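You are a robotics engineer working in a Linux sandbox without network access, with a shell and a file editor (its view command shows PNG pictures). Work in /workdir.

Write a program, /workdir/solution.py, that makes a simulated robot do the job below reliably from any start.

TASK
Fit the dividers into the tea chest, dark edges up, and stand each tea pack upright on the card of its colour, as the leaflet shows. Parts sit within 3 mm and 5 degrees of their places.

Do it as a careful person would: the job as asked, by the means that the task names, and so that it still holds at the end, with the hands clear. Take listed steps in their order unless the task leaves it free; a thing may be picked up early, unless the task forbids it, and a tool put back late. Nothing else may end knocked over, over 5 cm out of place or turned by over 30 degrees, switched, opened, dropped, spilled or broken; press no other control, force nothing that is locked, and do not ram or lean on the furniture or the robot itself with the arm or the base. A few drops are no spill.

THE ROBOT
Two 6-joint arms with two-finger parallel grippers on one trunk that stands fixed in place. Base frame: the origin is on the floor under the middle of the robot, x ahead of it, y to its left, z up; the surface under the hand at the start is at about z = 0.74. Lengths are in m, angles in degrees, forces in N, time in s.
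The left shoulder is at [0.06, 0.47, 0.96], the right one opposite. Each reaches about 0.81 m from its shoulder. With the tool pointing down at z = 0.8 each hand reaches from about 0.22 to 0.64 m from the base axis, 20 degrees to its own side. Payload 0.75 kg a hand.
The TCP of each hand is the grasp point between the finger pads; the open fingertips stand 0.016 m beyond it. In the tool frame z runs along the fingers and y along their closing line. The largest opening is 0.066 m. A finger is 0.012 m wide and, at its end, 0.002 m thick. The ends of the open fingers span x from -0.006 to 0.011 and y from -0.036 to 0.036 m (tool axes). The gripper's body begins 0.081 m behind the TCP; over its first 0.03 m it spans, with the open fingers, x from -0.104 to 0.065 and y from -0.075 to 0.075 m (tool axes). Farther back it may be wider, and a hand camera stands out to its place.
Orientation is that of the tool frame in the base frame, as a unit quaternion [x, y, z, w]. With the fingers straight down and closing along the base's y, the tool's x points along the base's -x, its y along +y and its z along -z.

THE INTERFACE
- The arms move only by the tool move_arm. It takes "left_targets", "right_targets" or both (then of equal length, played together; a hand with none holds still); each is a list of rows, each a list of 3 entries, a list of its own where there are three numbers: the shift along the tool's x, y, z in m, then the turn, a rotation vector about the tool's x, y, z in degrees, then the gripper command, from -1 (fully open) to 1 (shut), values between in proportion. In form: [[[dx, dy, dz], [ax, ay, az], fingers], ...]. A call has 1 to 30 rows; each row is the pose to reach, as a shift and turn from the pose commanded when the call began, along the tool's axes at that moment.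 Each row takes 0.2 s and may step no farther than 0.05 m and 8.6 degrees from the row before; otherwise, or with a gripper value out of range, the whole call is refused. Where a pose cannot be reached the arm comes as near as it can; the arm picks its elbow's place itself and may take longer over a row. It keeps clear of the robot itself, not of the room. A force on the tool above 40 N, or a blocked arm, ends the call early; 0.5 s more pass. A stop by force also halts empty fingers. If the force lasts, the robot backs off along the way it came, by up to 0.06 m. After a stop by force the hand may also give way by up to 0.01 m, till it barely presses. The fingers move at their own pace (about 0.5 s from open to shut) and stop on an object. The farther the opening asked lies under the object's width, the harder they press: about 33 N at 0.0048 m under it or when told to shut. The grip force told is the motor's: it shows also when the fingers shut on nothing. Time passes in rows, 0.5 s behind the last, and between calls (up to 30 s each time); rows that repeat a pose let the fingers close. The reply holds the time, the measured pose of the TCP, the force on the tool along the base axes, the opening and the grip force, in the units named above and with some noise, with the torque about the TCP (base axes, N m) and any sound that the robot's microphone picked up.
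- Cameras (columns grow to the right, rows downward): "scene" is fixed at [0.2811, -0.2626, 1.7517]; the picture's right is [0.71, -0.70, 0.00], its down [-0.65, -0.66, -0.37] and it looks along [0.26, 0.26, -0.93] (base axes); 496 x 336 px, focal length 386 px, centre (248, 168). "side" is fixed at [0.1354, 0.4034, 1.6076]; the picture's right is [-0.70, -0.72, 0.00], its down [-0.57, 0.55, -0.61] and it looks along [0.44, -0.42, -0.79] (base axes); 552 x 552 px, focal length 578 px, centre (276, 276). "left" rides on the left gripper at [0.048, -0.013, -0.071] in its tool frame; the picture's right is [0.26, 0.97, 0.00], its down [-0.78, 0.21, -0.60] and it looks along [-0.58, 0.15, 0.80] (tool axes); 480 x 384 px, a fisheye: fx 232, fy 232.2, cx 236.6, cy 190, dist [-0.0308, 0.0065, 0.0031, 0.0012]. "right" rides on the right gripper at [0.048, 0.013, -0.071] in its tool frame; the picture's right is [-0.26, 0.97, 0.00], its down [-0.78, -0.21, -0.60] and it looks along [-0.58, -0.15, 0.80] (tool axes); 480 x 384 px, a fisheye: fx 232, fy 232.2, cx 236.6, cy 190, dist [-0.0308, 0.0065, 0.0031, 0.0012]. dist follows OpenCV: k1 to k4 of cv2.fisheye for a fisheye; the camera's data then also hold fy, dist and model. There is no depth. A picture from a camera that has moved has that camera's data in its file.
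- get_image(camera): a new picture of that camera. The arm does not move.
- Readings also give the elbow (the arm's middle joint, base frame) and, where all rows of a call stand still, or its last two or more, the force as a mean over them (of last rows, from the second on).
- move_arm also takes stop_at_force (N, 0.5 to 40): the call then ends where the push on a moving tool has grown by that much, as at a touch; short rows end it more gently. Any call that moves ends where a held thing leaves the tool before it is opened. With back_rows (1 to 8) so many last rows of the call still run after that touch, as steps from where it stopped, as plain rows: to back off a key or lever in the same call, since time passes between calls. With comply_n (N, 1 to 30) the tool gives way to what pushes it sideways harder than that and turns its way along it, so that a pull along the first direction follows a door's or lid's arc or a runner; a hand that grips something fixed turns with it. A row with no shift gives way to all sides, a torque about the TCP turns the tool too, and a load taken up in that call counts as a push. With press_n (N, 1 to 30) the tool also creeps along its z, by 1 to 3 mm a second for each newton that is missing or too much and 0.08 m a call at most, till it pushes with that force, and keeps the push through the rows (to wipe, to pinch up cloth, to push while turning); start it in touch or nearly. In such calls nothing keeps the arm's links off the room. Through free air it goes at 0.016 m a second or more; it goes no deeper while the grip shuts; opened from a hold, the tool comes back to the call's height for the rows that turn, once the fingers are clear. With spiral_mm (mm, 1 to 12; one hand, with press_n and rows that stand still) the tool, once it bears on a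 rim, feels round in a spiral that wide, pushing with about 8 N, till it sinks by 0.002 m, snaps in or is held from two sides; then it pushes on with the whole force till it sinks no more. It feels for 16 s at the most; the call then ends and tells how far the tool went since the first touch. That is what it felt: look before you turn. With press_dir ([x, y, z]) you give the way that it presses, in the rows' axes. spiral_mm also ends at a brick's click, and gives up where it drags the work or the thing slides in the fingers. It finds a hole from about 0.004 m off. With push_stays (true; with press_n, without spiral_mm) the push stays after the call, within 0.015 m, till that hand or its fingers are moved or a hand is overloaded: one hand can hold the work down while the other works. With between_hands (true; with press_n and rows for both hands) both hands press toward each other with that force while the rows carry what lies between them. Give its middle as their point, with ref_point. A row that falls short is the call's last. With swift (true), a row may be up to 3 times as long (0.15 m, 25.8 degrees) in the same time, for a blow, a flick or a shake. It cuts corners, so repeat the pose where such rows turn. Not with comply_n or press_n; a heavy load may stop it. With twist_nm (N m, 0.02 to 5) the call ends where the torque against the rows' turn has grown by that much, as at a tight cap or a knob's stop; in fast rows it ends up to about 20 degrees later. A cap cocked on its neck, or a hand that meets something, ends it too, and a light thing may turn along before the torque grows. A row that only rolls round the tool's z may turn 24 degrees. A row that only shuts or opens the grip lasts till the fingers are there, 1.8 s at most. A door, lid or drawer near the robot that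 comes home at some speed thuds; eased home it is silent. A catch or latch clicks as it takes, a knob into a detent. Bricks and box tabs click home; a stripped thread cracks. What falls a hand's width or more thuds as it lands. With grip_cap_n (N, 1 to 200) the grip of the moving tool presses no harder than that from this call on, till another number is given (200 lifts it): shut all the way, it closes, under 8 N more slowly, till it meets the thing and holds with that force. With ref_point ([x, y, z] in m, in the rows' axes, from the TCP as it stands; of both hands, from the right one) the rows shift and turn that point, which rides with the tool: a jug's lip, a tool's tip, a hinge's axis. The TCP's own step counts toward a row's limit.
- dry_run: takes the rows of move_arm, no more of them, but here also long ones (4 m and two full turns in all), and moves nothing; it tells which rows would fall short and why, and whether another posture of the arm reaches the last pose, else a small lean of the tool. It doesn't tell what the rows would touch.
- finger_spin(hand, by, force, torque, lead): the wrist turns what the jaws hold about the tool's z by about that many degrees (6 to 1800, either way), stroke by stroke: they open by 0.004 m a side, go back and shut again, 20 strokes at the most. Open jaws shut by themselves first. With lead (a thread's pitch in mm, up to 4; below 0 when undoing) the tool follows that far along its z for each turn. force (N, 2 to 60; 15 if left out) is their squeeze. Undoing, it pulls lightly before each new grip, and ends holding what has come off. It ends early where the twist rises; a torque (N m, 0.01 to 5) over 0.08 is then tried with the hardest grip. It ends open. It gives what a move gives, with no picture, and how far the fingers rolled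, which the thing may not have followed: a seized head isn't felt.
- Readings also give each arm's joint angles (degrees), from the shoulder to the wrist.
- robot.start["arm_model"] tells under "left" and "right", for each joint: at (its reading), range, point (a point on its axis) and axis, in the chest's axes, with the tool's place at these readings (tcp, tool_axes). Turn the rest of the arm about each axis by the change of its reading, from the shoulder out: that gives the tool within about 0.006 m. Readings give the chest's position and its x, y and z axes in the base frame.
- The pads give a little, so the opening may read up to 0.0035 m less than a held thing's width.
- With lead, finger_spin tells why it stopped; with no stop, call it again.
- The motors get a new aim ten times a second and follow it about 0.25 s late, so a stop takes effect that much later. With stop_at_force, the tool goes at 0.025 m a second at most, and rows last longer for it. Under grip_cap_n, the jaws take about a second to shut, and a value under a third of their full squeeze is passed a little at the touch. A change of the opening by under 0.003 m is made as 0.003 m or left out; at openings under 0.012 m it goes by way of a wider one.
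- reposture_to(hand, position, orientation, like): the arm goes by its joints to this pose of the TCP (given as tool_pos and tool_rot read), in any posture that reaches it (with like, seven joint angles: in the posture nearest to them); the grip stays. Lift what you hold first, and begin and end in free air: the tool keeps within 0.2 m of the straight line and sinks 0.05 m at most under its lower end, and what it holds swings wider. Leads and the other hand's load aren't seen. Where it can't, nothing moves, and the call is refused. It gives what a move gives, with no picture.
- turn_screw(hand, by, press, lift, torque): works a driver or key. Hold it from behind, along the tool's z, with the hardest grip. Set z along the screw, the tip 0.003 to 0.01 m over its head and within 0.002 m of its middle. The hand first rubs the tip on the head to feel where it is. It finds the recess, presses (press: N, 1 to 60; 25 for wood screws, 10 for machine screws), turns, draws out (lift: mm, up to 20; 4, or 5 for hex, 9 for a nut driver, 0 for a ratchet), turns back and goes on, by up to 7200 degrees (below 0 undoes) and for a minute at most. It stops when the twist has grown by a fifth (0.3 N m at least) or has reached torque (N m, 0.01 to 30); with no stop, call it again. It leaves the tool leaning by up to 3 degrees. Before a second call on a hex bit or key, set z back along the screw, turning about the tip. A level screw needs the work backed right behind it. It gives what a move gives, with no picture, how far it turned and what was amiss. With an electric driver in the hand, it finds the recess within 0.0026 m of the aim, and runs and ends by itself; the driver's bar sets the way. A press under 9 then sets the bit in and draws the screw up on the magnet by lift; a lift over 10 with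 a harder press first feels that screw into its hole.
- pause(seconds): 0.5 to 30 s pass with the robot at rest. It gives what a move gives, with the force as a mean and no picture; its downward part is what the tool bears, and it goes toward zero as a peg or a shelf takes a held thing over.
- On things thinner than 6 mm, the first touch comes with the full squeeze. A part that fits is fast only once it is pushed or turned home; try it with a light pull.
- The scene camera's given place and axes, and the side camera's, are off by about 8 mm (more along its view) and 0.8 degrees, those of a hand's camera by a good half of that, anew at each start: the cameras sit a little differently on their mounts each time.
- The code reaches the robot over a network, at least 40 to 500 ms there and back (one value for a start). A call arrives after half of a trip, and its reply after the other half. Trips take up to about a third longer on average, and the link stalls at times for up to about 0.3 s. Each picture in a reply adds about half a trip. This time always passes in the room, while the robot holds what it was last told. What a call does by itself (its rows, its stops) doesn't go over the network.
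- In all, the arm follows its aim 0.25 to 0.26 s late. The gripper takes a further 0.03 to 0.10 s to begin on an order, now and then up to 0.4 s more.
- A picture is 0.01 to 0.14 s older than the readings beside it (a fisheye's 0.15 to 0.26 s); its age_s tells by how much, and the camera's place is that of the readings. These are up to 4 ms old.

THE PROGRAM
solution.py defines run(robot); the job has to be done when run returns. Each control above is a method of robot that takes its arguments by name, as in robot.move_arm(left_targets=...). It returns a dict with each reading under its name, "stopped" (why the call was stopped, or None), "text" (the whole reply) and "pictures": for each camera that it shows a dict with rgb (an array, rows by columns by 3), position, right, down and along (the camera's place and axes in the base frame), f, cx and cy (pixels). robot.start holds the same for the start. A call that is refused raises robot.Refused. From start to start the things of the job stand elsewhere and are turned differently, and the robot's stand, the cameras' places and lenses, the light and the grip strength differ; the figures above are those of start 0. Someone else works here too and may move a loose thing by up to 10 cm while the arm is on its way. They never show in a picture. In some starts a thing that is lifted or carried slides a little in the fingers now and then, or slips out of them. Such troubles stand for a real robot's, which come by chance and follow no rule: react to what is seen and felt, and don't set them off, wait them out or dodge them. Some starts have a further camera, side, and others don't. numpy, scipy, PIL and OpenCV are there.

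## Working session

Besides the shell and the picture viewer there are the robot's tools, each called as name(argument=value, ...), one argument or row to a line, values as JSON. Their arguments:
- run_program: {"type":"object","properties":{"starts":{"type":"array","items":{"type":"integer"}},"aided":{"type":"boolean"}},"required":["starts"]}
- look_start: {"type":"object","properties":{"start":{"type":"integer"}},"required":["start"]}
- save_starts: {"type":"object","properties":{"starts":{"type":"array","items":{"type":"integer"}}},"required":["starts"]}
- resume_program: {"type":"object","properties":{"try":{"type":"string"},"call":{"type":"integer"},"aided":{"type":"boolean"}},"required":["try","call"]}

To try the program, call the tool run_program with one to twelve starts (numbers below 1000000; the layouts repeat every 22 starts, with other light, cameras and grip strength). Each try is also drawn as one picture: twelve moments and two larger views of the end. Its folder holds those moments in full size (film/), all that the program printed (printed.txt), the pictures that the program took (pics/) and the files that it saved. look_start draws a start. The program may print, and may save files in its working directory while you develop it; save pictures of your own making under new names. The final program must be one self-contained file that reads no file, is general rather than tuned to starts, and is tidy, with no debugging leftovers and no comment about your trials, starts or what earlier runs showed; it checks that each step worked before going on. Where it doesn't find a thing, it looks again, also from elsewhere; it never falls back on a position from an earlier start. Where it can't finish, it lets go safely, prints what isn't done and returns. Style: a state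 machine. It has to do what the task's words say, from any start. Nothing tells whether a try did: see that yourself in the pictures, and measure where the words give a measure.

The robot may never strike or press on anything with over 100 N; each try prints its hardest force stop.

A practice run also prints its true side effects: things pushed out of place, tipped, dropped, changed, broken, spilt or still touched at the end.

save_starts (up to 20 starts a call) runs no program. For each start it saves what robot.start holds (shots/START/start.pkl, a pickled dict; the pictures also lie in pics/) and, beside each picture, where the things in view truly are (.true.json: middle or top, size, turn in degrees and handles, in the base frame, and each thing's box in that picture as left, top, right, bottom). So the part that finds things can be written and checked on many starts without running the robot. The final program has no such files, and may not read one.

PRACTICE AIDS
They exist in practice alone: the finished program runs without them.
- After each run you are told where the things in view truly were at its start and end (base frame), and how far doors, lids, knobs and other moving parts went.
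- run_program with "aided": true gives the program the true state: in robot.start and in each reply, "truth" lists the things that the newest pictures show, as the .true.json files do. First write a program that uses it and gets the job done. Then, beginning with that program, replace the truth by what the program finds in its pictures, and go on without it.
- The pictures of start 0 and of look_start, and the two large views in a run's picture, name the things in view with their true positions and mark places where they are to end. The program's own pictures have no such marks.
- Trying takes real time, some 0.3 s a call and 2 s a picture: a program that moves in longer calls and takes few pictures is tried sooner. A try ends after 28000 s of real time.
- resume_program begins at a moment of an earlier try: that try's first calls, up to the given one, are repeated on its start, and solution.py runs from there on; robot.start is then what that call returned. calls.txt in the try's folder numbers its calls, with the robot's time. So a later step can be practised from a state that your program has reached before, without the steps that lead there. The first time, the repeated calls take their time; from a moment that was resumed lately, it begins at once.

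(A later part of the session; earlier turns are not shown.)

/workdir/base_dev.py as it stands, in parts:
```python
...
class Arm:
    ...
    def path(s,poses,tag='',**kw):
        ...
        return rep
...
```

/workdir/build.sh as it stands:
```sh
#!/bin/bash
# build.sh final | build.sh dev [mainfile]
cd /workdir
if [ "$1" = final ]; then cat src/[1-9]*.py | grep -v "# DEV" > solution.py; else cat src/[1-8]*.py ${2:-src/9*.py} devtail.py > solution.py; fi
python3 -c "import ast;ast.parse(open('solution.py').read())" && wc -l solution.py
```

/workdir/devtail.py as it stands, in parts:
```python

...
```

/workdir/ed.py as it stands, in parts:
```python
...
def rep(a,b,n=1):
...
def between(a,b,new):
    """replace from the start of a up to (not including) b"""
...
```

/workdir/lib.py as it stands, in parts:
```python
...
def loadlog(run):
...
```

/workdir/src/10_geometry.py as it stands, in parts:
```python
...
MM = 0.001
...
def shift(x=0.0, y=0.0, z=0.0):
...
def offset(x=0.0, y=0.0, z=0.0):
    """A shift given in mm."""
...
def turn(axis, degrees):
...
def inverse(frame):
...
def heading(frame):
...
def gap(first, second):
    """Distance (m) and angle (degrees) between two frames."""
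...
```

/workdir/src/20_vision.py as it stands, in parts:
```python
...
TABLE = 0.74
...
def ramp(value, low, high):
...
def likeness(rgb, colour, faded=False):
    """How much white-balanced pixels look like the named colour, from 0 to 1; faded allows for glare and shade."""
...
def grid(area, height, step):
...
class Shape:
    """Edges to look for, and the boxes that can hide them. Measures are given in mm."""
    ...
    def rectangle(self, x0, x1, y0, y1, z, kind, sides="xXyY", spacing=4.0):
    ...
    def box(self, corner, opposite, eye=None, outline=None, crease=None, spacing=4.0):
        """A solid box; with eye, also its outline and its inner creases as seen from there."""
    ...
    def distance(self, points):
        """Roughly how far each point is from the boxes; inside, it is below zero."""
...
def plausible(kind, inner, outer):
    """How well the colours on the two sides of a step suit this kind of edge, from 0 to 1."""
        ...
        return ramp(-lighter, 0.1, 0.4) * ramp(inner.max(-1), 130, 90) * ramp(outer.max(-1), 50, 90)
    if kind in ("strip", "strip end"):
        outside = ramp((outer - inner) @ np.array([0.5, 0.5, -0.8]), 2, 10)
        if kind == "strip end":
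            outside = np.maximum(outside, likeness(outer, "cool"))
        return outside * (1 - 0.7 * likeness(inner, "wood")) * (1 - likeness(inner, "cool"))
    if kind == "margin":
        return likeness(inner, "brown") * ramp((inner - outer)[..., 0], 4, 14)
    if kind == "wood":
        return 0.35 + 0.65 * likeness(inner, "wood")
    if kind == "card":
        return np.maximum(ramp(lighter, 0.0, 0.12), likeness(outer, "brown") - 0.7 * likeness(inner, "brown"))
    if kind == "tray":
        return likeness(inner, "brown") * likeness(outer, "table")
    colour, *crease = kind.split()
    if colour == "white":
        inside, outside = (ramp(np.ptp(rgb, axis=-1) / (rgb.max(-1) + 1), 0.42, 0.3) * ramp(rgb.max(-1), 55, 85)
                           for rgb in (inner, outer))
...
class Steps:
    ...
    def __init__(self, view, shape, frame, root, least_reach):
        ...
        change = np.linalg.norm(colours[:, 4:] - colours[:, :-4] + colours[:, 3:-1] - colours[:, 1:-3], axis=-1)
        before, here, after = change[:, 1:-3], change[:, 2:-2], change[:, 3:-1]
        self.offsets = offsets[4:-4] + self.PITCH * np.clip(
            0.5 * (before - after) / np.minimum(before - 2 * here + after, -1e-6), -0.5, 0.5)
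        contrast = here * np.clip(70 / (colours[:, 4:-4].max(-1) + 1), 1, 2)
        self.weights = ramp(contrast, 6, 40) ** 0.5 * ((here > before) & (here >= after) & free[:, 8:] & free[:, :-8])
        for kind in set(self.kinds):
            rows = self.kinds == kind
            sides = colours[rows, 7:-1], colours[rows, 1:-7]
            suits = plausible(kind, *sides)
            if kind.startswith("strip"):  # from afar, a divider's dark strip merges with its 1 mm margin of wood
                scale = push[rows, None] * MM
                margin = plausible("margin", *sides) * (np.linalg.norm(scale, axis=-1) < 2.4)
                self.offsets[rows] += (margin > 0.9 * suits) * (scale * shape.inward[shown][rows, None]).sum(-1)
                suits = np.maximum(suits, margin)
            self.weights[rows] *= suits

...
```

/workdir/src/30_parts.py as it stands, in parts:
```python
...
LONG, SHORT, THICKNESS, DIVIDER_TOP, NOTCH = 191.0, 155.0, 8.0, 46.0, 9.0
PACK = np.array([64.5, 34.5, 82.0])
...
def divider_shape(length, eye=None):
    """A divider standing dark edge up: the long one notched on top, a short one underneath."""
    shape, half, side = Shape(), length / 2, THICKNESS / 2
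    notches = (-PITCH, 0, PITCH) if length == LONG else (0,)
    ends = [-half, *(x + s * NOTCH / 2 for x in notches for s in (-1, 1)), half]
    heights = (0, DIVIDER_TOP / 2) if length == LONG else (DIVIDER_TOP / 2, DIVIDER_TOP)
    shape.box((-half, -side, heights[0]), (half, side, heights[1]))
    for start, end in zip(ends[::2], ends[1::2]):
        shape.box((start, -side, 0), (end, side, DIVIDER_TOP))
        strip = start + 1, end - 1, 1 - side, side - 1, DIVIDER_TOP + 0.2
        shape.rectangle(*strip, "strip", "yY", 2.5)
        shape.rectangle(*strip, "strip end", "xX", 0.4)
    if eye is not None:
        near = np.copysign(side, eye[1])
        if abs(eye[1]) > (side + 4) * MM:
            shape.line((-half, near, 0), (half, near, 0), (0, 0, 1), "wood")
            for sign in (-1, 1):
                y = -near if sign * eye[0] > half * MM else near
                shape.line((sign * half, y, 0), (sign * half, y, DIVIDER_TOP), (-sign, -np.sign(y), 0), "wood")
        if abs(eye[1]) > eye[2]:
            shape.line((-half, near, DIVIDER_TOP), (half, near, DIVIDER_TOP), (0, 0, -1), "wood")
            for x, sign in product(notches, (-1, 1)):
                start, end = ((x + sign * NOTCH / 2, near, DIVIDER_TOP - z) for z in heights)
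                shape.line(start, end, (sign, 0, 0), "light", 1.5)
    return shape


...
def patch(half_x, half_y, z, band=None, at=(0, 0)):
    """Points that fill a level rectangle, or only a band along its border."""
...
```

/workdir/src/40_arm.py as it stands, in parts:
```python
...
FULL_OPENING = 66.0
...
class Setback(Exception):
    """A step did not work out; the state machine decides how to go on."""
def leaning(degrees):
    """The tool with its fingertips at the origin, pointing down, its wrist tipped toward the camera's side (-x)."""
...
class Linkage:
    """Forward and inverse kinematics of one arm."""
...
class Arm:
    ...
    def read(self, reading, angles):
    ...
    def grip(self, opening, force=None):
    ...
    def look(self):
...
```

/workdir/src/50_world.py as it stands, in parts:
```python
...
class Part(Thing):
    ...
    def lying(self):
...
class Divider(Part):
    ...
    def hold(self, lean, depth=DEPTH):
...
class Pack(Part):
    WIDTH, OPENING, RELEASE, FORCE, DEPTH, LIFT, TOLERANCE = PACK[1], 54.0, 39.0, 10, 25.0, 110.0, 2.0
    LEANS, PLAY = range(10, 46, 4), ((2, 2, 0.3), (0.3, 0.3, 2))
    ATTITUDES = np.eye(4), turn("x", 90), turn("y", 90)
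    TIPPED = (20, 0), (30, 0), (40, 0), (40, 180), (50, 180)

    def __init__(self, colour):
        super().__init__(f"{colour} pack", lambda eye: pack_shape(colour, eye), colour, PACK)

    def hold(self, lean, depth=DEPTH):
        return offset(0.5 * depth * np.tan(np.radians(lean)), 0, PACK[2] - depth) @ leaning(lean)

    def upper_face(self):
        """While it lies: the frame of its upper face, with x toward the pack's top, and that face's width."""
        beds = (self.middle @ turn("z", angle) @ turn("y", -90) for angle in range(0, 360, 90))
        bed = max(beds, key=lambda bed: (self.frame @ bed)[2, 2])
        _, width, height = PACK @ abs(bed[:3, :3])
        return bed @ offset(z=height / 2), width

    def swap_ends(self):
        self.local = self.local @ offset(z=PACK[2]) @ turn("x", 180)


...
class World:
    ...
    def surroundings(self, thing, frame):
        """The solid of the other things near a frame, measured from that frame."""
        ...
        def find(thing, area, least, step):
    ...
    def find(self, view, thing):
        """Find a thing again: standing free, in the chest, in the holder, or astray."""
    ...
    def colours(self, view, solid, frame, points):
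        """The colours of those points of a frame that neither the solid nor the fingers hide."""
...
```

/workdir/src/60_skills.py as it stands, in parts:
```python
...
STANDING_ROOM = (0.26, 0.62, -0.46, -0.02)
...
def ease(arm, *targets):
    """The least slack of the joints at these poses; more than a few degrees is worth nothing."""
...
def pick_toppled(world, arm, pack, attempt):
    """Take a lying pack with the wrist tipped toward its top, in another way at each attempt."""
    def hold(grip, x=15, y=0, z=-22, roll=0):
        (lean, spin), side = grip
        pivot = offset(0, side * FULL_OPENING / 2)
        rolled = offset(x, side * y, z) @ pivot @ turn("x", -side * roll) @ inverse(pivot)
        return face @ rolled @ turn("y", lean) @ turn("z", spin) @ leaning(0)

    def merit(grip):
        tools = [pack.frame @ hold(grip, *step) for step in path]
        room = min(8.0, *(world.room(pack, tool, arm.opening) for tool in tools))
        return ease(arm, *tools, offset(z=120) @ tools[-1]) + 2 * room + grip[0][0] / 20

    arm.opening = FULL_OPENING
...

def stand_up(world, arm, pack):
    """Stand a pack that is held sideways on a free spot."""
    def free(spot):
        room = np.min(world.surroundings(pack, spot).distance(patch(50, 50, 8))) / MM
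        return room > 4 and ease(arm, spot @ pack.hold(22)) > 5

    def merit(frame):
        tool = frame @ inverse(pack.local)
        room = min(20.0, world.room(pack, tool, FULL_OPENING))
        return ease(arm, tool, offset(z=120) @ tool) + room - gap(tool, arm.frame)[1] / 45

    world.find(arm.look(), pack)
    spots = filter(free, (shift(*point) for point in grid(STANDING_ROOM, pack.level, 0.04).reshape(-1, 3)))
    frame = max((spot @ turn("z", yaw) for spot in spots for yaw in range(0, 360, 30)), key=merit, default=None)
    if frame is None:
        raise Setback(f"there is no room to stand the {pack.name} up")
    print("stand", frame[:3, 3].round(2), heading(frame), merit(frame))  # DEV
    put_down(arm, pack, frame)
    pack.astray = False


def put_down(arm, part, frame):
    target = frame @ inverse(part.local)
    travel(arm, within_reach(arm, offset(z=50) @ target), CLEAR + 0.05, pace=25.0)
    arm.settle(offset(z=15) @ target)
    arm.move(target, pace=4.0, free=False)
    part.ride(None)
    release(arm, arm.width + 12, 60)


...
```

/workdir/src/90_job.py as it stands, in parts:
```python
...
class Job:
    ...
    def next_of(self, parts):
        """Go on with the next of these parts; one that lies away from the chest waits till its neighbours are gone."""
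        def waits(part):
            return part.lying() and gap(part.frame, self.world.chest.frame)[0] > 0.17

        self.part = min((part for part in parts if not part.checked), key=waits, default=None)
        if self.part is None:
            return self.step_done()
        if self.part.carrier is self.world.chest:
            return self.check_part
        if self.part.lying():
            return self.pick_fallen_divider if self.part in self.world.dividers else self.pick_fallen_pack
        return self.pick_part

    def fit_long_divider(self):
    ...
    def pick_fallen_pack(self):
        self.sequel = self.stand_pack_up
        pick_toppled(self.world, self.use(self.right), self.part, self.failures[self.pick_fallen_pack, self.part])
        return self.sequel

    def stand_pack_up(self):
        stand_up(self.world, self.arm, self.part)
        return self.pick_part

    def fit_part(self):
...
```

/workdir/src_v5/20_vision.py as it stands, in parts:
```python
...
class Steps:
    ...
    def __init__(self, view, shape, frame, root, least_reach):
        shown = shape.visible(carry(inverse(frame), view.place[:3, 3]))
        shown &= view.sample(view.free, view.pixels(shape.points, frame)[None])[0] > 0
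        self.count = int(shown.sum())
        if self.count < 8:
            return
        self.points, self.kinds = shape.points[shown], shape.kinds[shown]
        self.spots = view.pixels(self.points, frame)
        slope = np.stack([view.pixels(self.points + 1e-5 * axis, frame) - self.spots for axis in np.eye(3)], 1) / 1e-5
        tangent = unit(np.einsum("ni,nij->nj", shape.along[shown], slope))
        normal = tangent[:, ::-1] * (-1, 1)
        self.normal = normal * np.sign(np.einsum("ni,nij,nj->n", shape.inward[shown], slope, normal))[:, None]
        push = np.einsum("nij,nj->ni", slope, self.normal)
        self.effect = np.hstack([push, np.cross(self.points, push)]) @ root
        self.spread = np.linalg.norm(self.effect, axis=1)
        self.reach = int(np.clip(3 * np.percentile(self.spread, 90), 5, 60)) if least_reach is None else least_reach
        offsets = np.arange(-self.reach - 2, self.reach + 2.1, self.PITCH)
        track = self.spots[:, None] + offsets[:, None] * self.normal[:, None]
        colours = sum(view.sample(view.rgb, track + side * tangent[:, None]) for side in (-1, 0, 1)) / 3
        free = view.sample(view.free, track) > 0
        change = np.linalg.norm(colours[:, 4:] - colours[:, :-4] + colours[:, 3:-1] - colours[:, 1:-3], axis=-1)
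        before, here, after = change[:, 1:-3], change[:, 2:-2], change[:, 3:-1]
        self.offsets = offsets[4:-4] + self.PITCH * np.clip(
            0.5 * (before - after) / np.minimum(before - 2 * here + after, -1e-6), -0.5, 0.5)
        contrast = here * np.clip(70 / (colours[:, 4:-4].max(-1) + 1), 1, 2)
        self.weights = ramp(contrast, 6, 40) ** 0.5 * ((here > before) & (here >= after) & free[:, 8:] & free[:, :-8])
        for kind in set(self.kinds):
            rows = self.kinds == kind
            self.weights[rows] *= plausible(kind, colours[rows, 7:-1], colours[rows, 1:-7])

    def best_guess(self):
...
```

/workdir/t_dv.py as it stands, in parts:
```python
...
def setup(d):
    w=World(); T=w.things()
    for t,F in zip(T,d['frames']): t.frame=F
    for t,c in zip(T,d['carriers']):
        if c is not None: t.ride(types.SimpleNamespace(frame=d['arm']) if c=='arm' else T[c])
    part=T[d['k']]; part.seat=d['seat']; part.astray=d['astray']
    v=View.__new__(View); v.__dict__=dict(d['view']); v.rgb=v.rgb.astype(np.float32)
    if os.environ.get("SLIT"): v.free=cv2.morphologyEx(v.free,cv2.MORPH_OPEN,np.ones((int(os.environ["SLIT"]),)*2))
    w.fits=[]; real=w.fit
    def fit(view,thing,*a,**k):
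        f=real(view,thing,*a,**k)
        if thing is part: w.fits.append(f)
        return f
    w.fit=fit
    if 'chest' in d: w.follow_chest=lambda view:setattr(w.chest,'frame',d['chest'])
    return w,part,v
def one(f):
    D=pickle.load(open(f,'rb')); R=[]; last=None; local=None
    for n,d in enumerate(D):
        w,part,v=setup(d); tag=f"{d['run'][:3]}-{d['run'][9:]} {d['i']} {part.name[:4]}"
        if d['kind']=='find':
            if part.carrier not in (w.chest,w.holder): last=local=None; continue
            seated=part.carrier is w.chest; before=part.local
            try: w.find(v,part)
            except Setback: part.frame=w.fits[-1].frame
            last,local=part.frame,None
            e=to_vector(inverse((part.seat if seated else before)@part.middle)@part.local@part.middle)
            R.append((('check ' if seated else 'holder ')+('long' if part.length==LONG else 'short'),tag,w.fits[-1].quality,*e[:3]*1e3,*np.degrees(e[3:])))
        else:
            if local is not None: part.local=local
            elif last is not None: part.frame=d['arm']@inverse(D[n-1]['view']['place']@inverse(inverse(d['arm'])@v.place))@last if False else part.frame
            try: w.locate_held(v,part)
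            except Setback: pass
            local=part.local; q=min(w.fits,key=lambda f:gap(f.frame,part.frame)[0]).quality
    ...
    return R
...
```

```bash
cd /workdir && python3 - <<'E'
s=open('t_dv.py').read()
s=s.replace("""    w.fits=[]; real=w.fit
""","""    if d['kind']!='find' and os.environ.get("OCC"):
        sur=w.surroundings(part,part.frame) if os.environ["OCC"]=='prior' else Shape()
        w.surroundings=lambda t,f:sur
    w.fits=[]; real=w.fit
""")
s=s.replace("            if part.carrier not in (w.chest,w.holder): last","            if os.environ.get('OCC') or part.carrier not in (w.chest,w.holder): last")
open('t_dv.py','w').write(s)
E
OCC=prior python3 t_dv.py; OCC=none python3 t_dv.py;  OCC=none SLIT=21 python3 t_dv.py; OCC=prior SLIT=21 python3 t_dv.py
```

```text
held long     138 q [0.48 0.54 0.65] mean [0. 0. 0.] sd [0. 0. 0. 0. 0. 0.] | lowq 027-47 64 long | worst
held short    344 q [0.54 0.6  0.7 ] mean [0. 0. 0.] sd [0. 0. 0. 0. 0. 0.] | lowq 027-55 97 midd | worst
home long     38 q [0.53 0.55 0.63] mean [-0.14  0.19  0.29] sd [0.41 0.33 1.23 0.15 0.79 0.1 ] | lowq 027-46 92 long | worst 027-34 89 long 6.6 035-109 85 long 2.1
home short    105 q [0.36 0.51 0.66] mean [-0.15 -0.54  0.52] sd [0.56 0.34 0.96 0.19 0.58 0.19] | lowq 027-34 156 righ | worst 036-83 135 midd 7.2 027-51 146 midd 3.5
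held long     138 q [0.48 0.54 0.65] mean [0. 0. 0.] sd [0. 0. 0. 0. 0. 0.] | lowq 027-47 64 long | worst
held short    344 q [0.49 0.6  0.71] mean [0. 0. 0.] sd [0. 0. 0. 0. 0. 0.] | lowq 027-55 97 midd | worst
home long     38 q [0.55 0.57 0.66] mean [-0.15  0.21  0.12] sd [0.39 0.33 0.66 0.13 0.45 0.09] | lowq 036-79 85 long | worst 035-62 73 long 2.0 035-72 88 long 1.8
home short    105 q [0.47 0.52 0.66] mean [-0.08 -0.52  0.5 ] sd [0.79 0.33 1.4  0.21 1.66 0.29] | lowq 027-34 156 righ | worst 036-84 136 righ 6.1 027-46 149 righ 5.8
held long     138 q [0.51 0.57 0.67] mean [0. 0. 0.] sd [0. 0. 0. 0. 0. 0.] | lowq 035-68 75 long | worst
held short    344 q [0.52 0.63 0.73] mean [0. 0. 0.] sd [0. 0. 0. 0. 0. 0.] | lowq 036-79 144 righ | worst
home long     38 q [0.56 0.59 0.66] mean [-0.02  0.14  0.45] sd [0.74 0.33 1.06 0.13 0.65 0.12] | lowq 036-79 85 long | worst 035-71 84 long 3.8 035-109 85 long 3.2
home short    105 q [0.4  0.52 0.71] mean [-0.   -0.58  1.2 ] sd [1.35 0.34 2.29 0.21 2.49 0.33] | lowq 027-34 156 righ | worst 027-43 123 midd 8.9 036-78 115 midd 8.8
held long     138 q [0.51 0.57 0.67] mean [0. 0. 0.] sd [0. 0. 0. 0. 0. 0.] | lowq 035-68 75 long | worst
held short    344 q [0.55 0.62 0.73] mean [0. 0. 0.] sd [0. 0. 0. 0. 0. 0.] | lowq 036-83 132 midd | worst
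home long     38 q [0.53 0.58 0.65] mean [-0.03  0.14  0.45] sd [0.77 0.34 1.08 0.14 0.72 0.12] | lowq 027-46 92 long | worst 035-71 84 long 3.8 035-109 85 long 3.6
home short    105 q [0.42 0.53 0.69] mean [ 0.02 -0.6   1.18] sd [0.72 0.34 1.2  0.2  1.14 0.24] | lowq 036-77 127 righ | worst 035-109 116 midd 5.7 036-83 195 left 4.5
```

```bash
cd /workdir && cp src_v5/* src/ && cat > /tmp/p.py <<'E'
from ed import *
rep('''    if kind == "wood":
        return 0.35''','''    if kind == "far strip":
        return likeness(inner, "brown") * ramp((inner - outer)[..., 0], 4, 14)
    if kind == "wood":
        return 0.35''')
rep('''            self.weights[rows] *= plausible(kind, colours[rows, 7:-1], colours[rows, 1:-7])
''','''            sides = colours[rows, 7:-1], colours[rows, 1:-7]
            suits = plausible(kind, *sides)
            if kind == "far strip":  # blur can merge a divider's dark strip with the 1 mm of wood around it
                sharp = plausible("strip", *sides)
                self.offsets[rows] += (suits >= sharp) * (shape.inward[shown] * push).sum(1)[rows, None] * MM
                suits = np.maximum(suits, sharp)
            self.weights[rows] *= suits
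''')
rep('''        shape.rectangle(*strip, "strip", "yY", 2.5)
        shape.rectangle(*strip, "strip end", "xX", 0.4)
''','''        shape.rectangle(*strip, "far strip" if far else "strip", "yY", 2.5)
        shape.rectangle(*strip, "far strip" if far else "strip end", "xX", 0.4)
''')
rep('''    shape.box((-half, -side, heights[0]), (half, side, heights[1]))
''','''    far = eye is not None and np.hypot(eye[1], eye[2] - DIVIDER_TOP * MM) > 75 * MM
    shape.box((-half, -side, heights[0]), (half, side, heights[1]))
''')
E
PYTHONPATH=. python3 /tmp/p.py && time python3 t_dv.py
```

```text
check long    41 q [0.62 0.88 0.95] mean [ 0.43  0.5  -0.88] sd [0.22 0.47 0.41 0.8  0.21 0.07] | lowq 036-70 95 long | worst 036-70 103 long 2.1 034-65 91 long 2.0
check short   105 q [0.87 0.88 0.94] mean [ 0.24 -0.15 -0.36] sd [0.26 0.44 0.25 0.48 0.11 0.18] | lowq 036-78 120 midd | worst 027-52 156 left 2.0 027-52 130 righ 1.3
held long     138 q [0.44 0.49 0.6 ] mean [0. 0. 0.] sd [0. 0. 0. 0. 0. 0.] | lowq 036-80 74 long | worst
held short    344 q [0.54 0.6  0.7 ] mean [0. 0. 0.] sd [0. 0. 0. 0. 0. 0.] | lowq 027-34 144 righ | worst
holder long   114 q [0.73 0.82 0.92] mean [-0.04  0.09 -0.42] sd [0.18 0.1  0.52 0.17 0.14 0.04] | lowq 027-52 56 long | worst 035-68 67 long 1.5 036-84 55 long 1.3
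holder short  315 q [0.67 0.78 0.91] mean [0.02 0.04 0.01] sd [0.13 0.09 0.23 0.21 0.13 0.06] | lowq 035-73 192 left | worst 035-68 145 left 0.8 036-86 163 left 0.8
home long     38 q [0.45 0.52 0.62] mean [-0.01  0.11  0.38] sd [0.45 0.34 1.04 0.13 0.5  0.13] | lowq 036-80 77 long | worst 035-109 85 long 4.5 036-80 77 long 3.2
home short    105 q [0.43 0.53 0.66] mean [-0.09 -0.59  0.48] sd [0.55 0.31 0.81 0.22 0.93 0.21] | lowq 027-34 156 righ | worst 027-55 100 midd 4.1 036-83 135 midd 3.4
real	2m48.767s
user	5m27.835s
sys	0m1.297s
```

```bash
cd /workdir && (python3 t_seek.py > /tmp/seek_new.txt 2>&1 &) ; sed -n 1060,1092p runs/036_start82/trace.txt | cut -c1-200; python3 show.py 036_start82 2 0.7 417r 419r 421r 423r
```

```text
 402 STATE check_part purple pack t=578
 403    move r [295. -49. 888.] err [1.1 0.8 0.1] [ 0.1  0.1 -0. ] w=65.5 F=[-0.1, 0.7, 0.4]
 404       fit chest q=0.79 n=200 d= [-0.5 -0.5 -0.4] [-0.03 -0.09  0.  ]
 404       fit chest q=0.79 n=201 d= [-0.4 -0.6 -0.5] [-0.08 -0.19 -0.01]
 404       fit purple pack q=0.74 n=124 d= [-1.2  0.8  0.1] [-0.11 -0.08  1.25]
 404    CHECK purple pack 1.6 [-1.2  0.8  0.1] [-0.11 -0.08  1.25]
 404 STATE fit_packs purple pack t=580
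 404 STATE pick_part white pack t=580
 405    move r [ 547. -350.  897.] err [-1.6 -1.7  1.8] [-0.  -0.2 -0.2] w=54.0 F=[-3.0, -1.1, -1.0]
 406       fit white pack q=0.91 n=153 d= [ 0.1 -0.3 -0.2] [-0.34 -0.5  -0.17]
 407    move r [ 547. -350.  854.] err [-0.2 -0.1 -0.2] [ 0.2  0.  -0. ] w=54.0 F=[0.9, -0.6, 1.1]
 408       fit white pack q=0.91 n=153 d= [-0.2  0.1 -0.6] [-0.27 -0.37 -0.17]
 409    move r [ 546. -350.  817.] err [-0.7  0.6  0.4] [ 0.  -0.1 -0.1] w=54.0 F=[0.5, -1.3, 1.4]
 410       fit white pack q=0.91 n=147 d= [ 0.2  0.5 -0.6] [-0.25 -0.47  0.12]
 411    grip (0.0, 10) w=33.8
 412 PRINT pick_part: the right arm stopped: stopped in row 10 (right hand): the held thing left the tool; the commanded pose is now the measured one
 412 STATE back_off white pack t=592
 413    FEEL r [ 546. -348.  906.] err [1.5 0.4 3.4] [ 0.2 -0.5  0. ] w=0.7 F=[-0.2, -0.2, -1.3]
 414    grip (8.7,) w=9.0
 415    move r [ 548. -348.  910.] err [0.8 0.2 3.3] [ 0.2 -0.5  0.1] w=9.0 F=[0.1, 0.1, -2.0]
 415 STATE seek_part white pack t=595
 416    move r [ 584. -348.  946.] err [ 2.   0.7 16.5] [ 0.2 -1.8 -0.3] w=65.9 F=[-5.1, -1.4, -1.6]
 418    move r [ 478. -298.  936.] err [5.  2.  9.2] [ 0.4 -1.6  0.2] w=65.9 F=[2.8, 2.1, -0.1]
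 420    move r [ 538. -446.  936.] err [ 1.3 -0.9 12.3] [ 0.2 -1.7 -0.2] w=65.9 F=[-2.7, 0.2, -1.4]
 421    SOUGHT [0.96, 0.96, 0.89] None [ 566. -249.  762.] up [-0.33 -0.94 -0.01]
 421 STATE fit_packs white pack t=603
 421 STATE pick_fallen_pack white pack t=603
 422    move r [ 526. -366.  866.] err [ 5.2 -0.2 11.5] [ 0.1 -1.5 -0.2] w=65.9 F=[1.0, 0.4, 0.2]
 423       fit white pack q=0.85 n=165 d= [-0.  -0.9  0.7] [-0.63 -0.37  0.76]
 423 PRINT lettering white pack 0.026811428
 423 PRINT pick_fallen_pack: the white pack cannot be taken where it lies
 423 STATE back_off white pack t=609
 424    FEEL r [ 531. -366.  877.] err [-0.4 -0.2 -0.2] [-0.1 -0.   0. ] w=65.9 F=[0.6, -0.4, -1.3]
```

View /workdir/v/m.png

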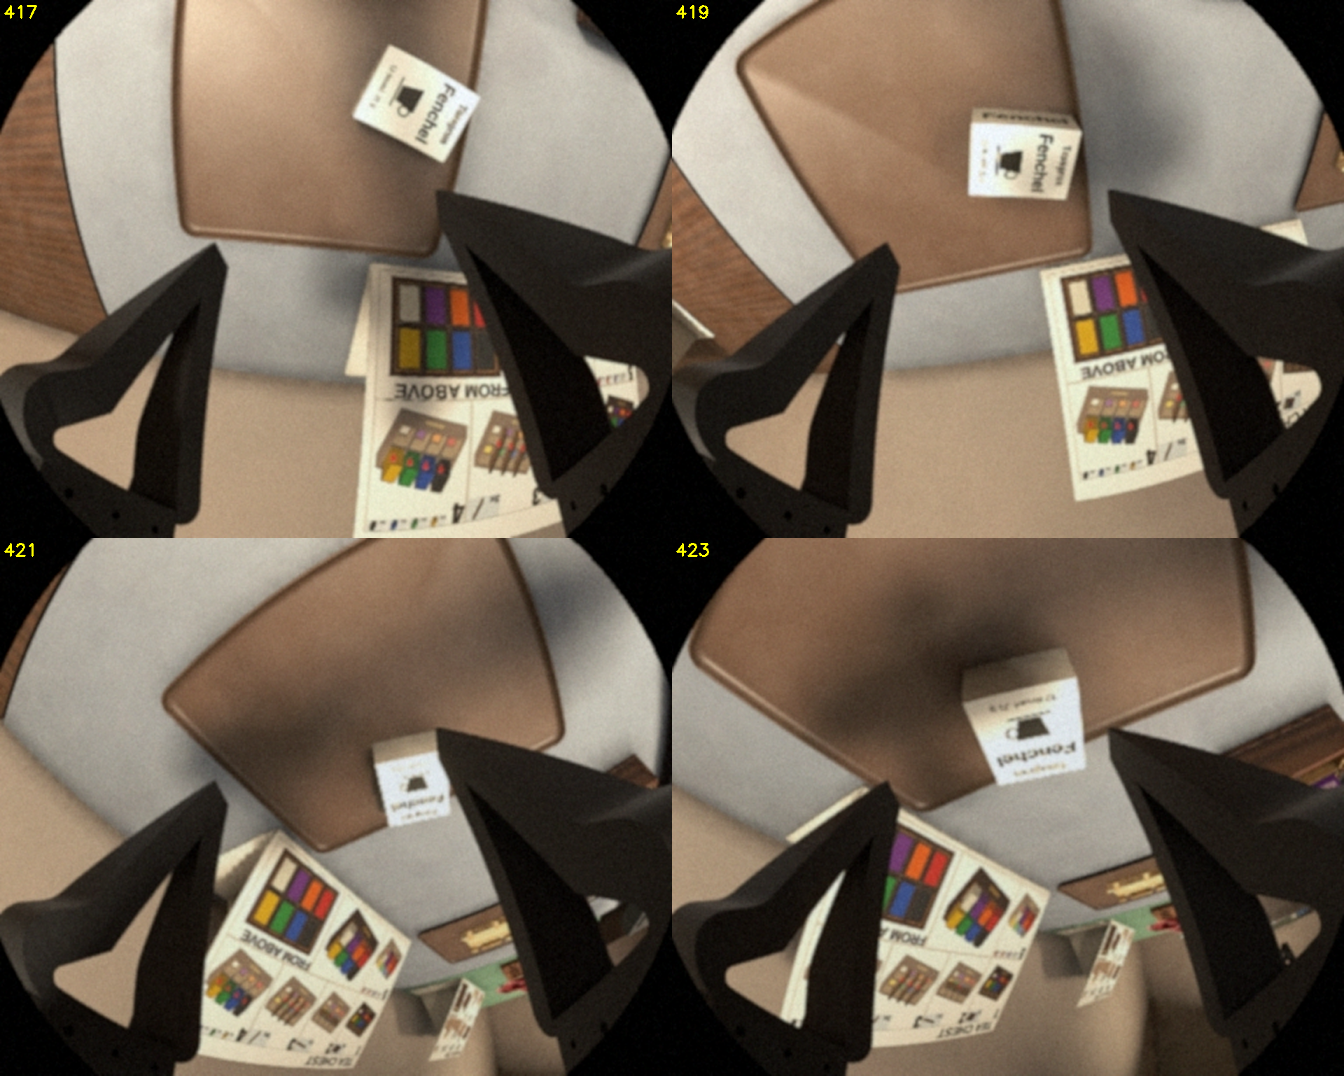

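```bash
cd /workdir && cat tail_topple.py; cat > /tmp/g.py <<'E'
import sys; sys.path.insert(0,'/workdir')
from lib import *
L=loadlog('036_start82'); lk=Linkage(L[0][2],'right'); print(lk.limits)
def slack(x,y,yaw,lean,spin,h=38.5):
    t=shift(x,y,TABLE+h*MM)@turn('z',yaw)@offset(15,0,-22)@turn('y',lean)@turn('z',spin)@leaning(0)
    return lk.slack(t),lk.slack(offset(z=120)@t)
for lean in (-30,-20,-10,0,10,20,30,40,50): print(lean,[np.round(slack(.555,-.284,71,lean,s),0) for s in (0,180)])
for x,y in ((.3,-.3),(.4,-.2),(.45,-.45),(.555,-.284),(.62,-.2),(.65,-.45),(.5,0),(.45,.1)):
    print(x,y,'tipped',[int(max(min(slack(x,y,yaw,l,s)) for l,s in Pack.TIPPED)) for yaw in range(0,360,30)],'other',[int(max(min(slack(x,y,yaw,l,s)) for l in (5,-10,-25) for s in (0,180))) for yaw in range(0,360,30)])
E
python3 /tmp/g.py
```

```text
def run(robot):
    job = Job(robot); w = job.world
    rng = np.random.default_rng(int(abs(robot.start["right_tool_pos"][0]) * 1e4))
    job.agenda = [job.survey, job.bring_chest, job.fit_packs, job.finish]
    real = PackFitting.run; done = set()

    def fake(F):
        pack, arm = F.part, F.arm
        if len(done) >= 2 and all(p.checked for p in done):
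            raise KeyboardInterrupt
        if pack in done or len(done) >= 2:
            return real(F)
        done.add(pack)
        axis, angle = ("y", 55) if len(done) == 1 else ("x", 35)
        for _ in range(20000):
            spot = shift(rng.uniform(0.3, 0.6), rng.uniform(-0.4, -0.05), TABLE + 0.062) @ turn("z", rng.uniform(-180, 180))
            put = spot @ turn(axis, angle * rng.choice([-1, 1])) @ inverse(pack.middle) @ inverse(pack.local)
            if ease(arm, put, offset(z=120) @ put, put @ offset(z=-50)) > 4 and w.room(pack, put, 66) > 8 and np.min(w.surroundings(pack, spot).distance(patch(48, 48, -35))) > 0:
                break
        travel(arm, put, 0.93)
        pack.ride(None)
        arm.grip(FULL_OPENING); arm.move(arm.frame @ offset(z=-50), pace=10.0)
        raise Setback("toppled " + axis)
    PackFitting.run = fake
    job.next_of = lambda parts, f=job.next_of: f([p for p in parts if not p.checked][:1])
    Pack.TOLERANCE = 9; job.report = lambda: print('GAVE UP')
    try:
        job.run()
    except KeyboardInterrupt:
        print("both recovered", [(t["name"], t["tilt"]) for t in robot.get_image(camera="scene")["truth"] if t["name"].split()[0] in [p.colour for p in done]])
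[[-175.  175.]
 [-104.   70.]
 [   2.  155.]
 [-175.  175.]
 [  11.  126.]
 [-175.  175.]]
-30 [array([27., 40.]), array([27., 40.])]
-20 [array([26., 37.]), array([26., 38.])]
-10 [array([23., 28.]), array([24., 29.])]
0 [array([19., 18.]), array([20., 20.])]
10 [array([13.,  8.]), array([14., 10.])]
20 [array([  3., -22.]), array([5., 0.])]
30 [array([-27., -30.]), array([-25., -29.])]
40 [array([-37., -39.]), array([-35., -37.])]
50 [array([-46., -46.]), array([-45., -45.])]
0.3 -0.3 tipped [39, 40, 41, 38, 33, 17, 5, -11, 0, 12, 28, 37] other [26, 28, 27, 25, 22, 30, 37, 39, 38, 33, 25, 23]
0.4 -0.2 tipped [23, 20, 21, 25, 31, 34, 21, 0, 11, 28, 35, 28] other [32, 31, 31, 33, 35, 35, 33, 32, 32, 34, 35, 34]
0.45 -0.45 tipped [27, 29, 32, 38, 34, 18, -1, 16, 30, 36, 33, 29] other [37, 37, 36, 37, 36, 38, 38, 38, 38, 38, 35, 37]
0.555 -0.284 tipped [-31, -32, -25, 8, 21, 29, 18, 9, 28, 24, 14, -21] other [24, 24, 25, 23, 22, 25, 26, 26, 26, 23, 21, 26]
0.62 -0.2 tipped [-67, -70, -65, -51, -33, 11, 21, 3, 20, 6, -39, -56] other [14, 15, 12, -20, -34, -26, -21, 0, -22, -28, -32, 3]
0.65 -0.45 tipped [-58, -54, -42, -25, 15, 22, -1, 23, 17, -22, -40, -53] other [21, 20, 14, -21, 4, 10, 10, 11, 5, -21, 13, 19]
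0.5 0 tipped [-69, -78, -79, -71, -55, -32, 11, 8, 17, 13, -28, -53] other [-21, 5, 9, 0, -34, -40, -33, -29, -28, -32, -39, -36]
0.45 0.1 tipped [-84, -95, -99, -93, -79, -61, -24, 11, 8, 7, -35, -66] other [-44, -32, -28, -35, -48, -61, -54, -49, -47, -50, -56, -60]
```

```bash
cd /workdir && cat > /tmp/p.py <<'E'
from ed import *
rep('''    TIPPED = (20, 0), (30, 0), (40, 0), (40, 180), (50, 180)
''','''    TIPPED = (20, 0), (30, 0), (40, 0), (40, 180), (50, 180), (0, 0), (0, 180), (-25, 0), (-25, 180)
''')
rep('''"""Take a lying pack with the wrist tipped toward its top, in another way at each attempt."""''',
'''"""Take a lying pack, if possible with the wrist tipped toward its top, in another way at each attempt."""''')
rep('''        return ease(arm, *tools, offset(z=120) @ tools[-1]) + 2 * room + grip[0][0] / 20
''','''        slack, lean = ease(arm, *tools, offset(z=120) @ tools[-1]), grip[0][0]
        return (slack > 1) * (slack + 2 * room + lean / 20 - 5 * (lean <= 0))
''')
between('def stand_up(','def put_down(','''def set_aside(world, arm, pack):
    """Stand a pack that is held sideways on a free spot; if the hold is too steep for that, lay it there handily."""
    def free(spot):
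        return np.min(world.surroundings(pack, spot).distance(patch(50, 50, 8))) > 4 * MM

    def handy(spot):
        following = shift(*spot[:3, 3]) @ pack.hold(22) if upright else spot @ turn("y", 35) @ leaning(0)
        return ease(arm, following, offset(z=55) @ following) > 5

    def merit(spot):
        tool = spot @ attitude @ inverse(pack.local)
        room = min(20.0, world.room(pack, tool, FULL_OPENING))
        return ease(arm, tool, offset(z=120) @ tool) + room - gap(tool, arm.frame)[1] / 45

    world.find(arm.look(), pack)
    upright, (face, width) = pack.local[2, 2] < -0.2, pack.upper_face()
    attitude = np.eye(4) if upright else offset(z=PACK[:2].sum() - width) @ inverse(face)
    spots = filter(free, (shift(*point) for point in grid(STANDING_ROOM, pack.level, 0.04).reshape(-1, 3)))
    spots = filter(handy, (spot @ turn("z", yaw) for spot in spots for yaw in range(0, 360, 30)))
    spot = max(spots, key=merit, default=None)
    if spot is None:
        raise Setback(f"there is no room to put the {pack.name} down")
    print("stand", upright, spot[:3, 3].round(2), heading(spot), merit(spot))  # DEV
    put_down(arm, pack, spot @ attitude)
    pack.astray = not upright


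''')
rep('''        self.sequel = self.stand_pack_up
''','''        self.sequel = self.set_pack_aside
''')
rep('''    def stand_pack_up(self):
        stand_up(self.world, self.arm, self.part)
        return self.pick_part
''','''    def set_pack_aside(self):
        set_aside(self.world, self.arm, self.part)
        return self.pick_fallen_pack if self.part.lying() else self.pick_part
''')
E
PYTHONPATH=. python3 /tmp/p.py && ./build.sh dev; sleep 200; cat /tmp/seek_new.txt
```

```text
1852 solution.py
```

```bash
cd /workdir && cat > /tmp/p.py <<'E'
from ed import *
rep('set_pack_aside','stand_pack_up',2)
rep('''        return self.pick_fallen_pack if self.part.lying() else self.pick_part
''','''        if self.part.lying():
            raise Setback(f"the {self.part.name} needs another hold to be stood up")
        return self.pick_part
''')
E
PYTHONPATH=. python3 /tmp/p.py && ./build.sh dev; while pgrep -f t_seek.py >/dev/null && [ ! -s /tmp/seek_new.txt ]; do sleep 10; done; cat /tmp/seek_new.txt
```

```text
1854 solution.py
38 good of 58
023-1 86 long divider 0.83 err 10 tilt 0/0 long d 5s
023-1 156 right divider 0.83 err 8 tilt 89/90 short  4s
023-13 87 long divider 0.91 err 6 tilt 90/90 long d 5s
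023-13 136 middle divider 0.93 err 5 tilt 21/20 short  3s
023-13 158 middle divider 0.95 err 4 tilt 21/20 short  4s
023-3 75 long divider 0.96 err 4 tilt 93/90 long d 5s
023-3 132 middle divider 0.90 err 4 tilt 89/90 short  5s
023-8 72 long divider 0.95 err 7 tilt 91/90 long d 6s
023-8 194 left divider 0.87 err 4 tilt 95/90 short  4s
023-8 213 left divider 0.84 err 5 tilt 102/90 short  4s
024-15 86 long divider 0.87 err 6 tilt 91/90 long d 5s
024-15 106 long divider 0.91 err 6 tilt 91/90 long d 5s
024-15 163 middle divider 0.95 err 4 tilt 20/20 short  3s
024-15 184 middle divider 0.78 err 4 tilt 93/90 short  20s
024-15 353 blue pack 0.87 err 5 tilt 1/0 blue t 4s
024-20 92 long divider 0.95 err 6 tilt 91/90 long d 5s
024-20 214 left divider 0.90 err 6 tilt 89/90 short  4s
024-20 322 black pack 0.85 err 3 tilt 122/58 black  5s
024-20 331 black pack 0.86 err 3 tilt 121/58 black  4s
024-20 340 black pack 0.73 err 6 tilt 48/58 black  14s
024-20 349 black pack 0.87 err 7 tilt 120/58 black  6s
024-20 370 blue pack 0.87 err 4 tilt 1/0 blue t 4s
024-30 73 long divider 0.80 err 7 tilt 0/0 long d 16s
024-30 82 long divider 0.75 err 6 tilt 1/0 long d 23s
024-30 91 long divider 0.69 err 9 tilt 1/0 long d 21s
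024-30 100 long divider 0.74 err 9 tilt 1/0 long d 21s
024-5 87 long divider 0.93 err 4 tilt 91/90 long d 5s
024-5 180 right divider 0.83 err 4 tilt 90/90 short  4s
024-5 191 left divider 0.87 err 2 tilt 24/20 short  3s
024-5 230 right divider 0.77 err 3 tilt 91/90 short  16s
024-5 311 black pack 0.84 err 6 tilt 89/89 black  3s
024-7 87 long divider 0.89 err 7 tilt 91/90 long d 5s
024-7 138 middle divider 0.90 err 6 tilt 20/20 short  4s
024-7 160 middle divider 0.83 err 7 tilt 94/90 short  5s
024-7 326 blue pack 0.81 err 9 tilt 90/90 blue t 5s
024-7 376 yellow pack LOST 0.53 15s
024-7 385 yellow pack LOST 0.58 15s
024-7 394 yellow pack LOST 0.52 15s
024-7 463 orange pack LOST 0.47 13s
024-7 472 orange pack LOST 0.40 16s
024-7 481 orange pack LOST 0.45 16s
024-7 490 orange pack LOST 0.45 15s
024-8 72 long divider 0.85 err 7 tilt 89/90 long d 5s
024-8 189 right divider 0.93 err 7 tilt 85/82 short  6s
024-8 307 blue pack 0.83 err 4 tilt 45/45 blue t 6s
024-8 316 blue pack 0.84 err 5 tilt 45/45 blue t 14s
024-8 325 blue pack 0.67 err 15 tilt 41/45 blue t 20s
024-8 334 blue pack 0.70 err 7 tilt 41/45 blue t 21s
035-70 72 long divider 0.77 err 6 tilt 1/0 long d 26s
035-70 81 long divider 0.76 err 6 tilt 1/0 long d 26s
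035-70 90 long divider 0.73 err 6 tilt 1/0 long d 27s
035-70 99 long divider LOST 0.56 27s
035-73 142 right divider 0.88 err 7 tilt 1/0 short  4s
036-80 91 long divider 0.76 err 5 tilt 0/0 long d 24s
036-80 102 long divider 0.81 err 5 tilt 0/0 long d 5s
036-80 111 long divider 0.77 err 5 tilt 0/0 long d 22s
036-80 120 long divider 0.80 err 5 tilt 0/0 long d 16s
036-80 129 long divider 0.74 err 5 tilt 0/0 long d 20s
```

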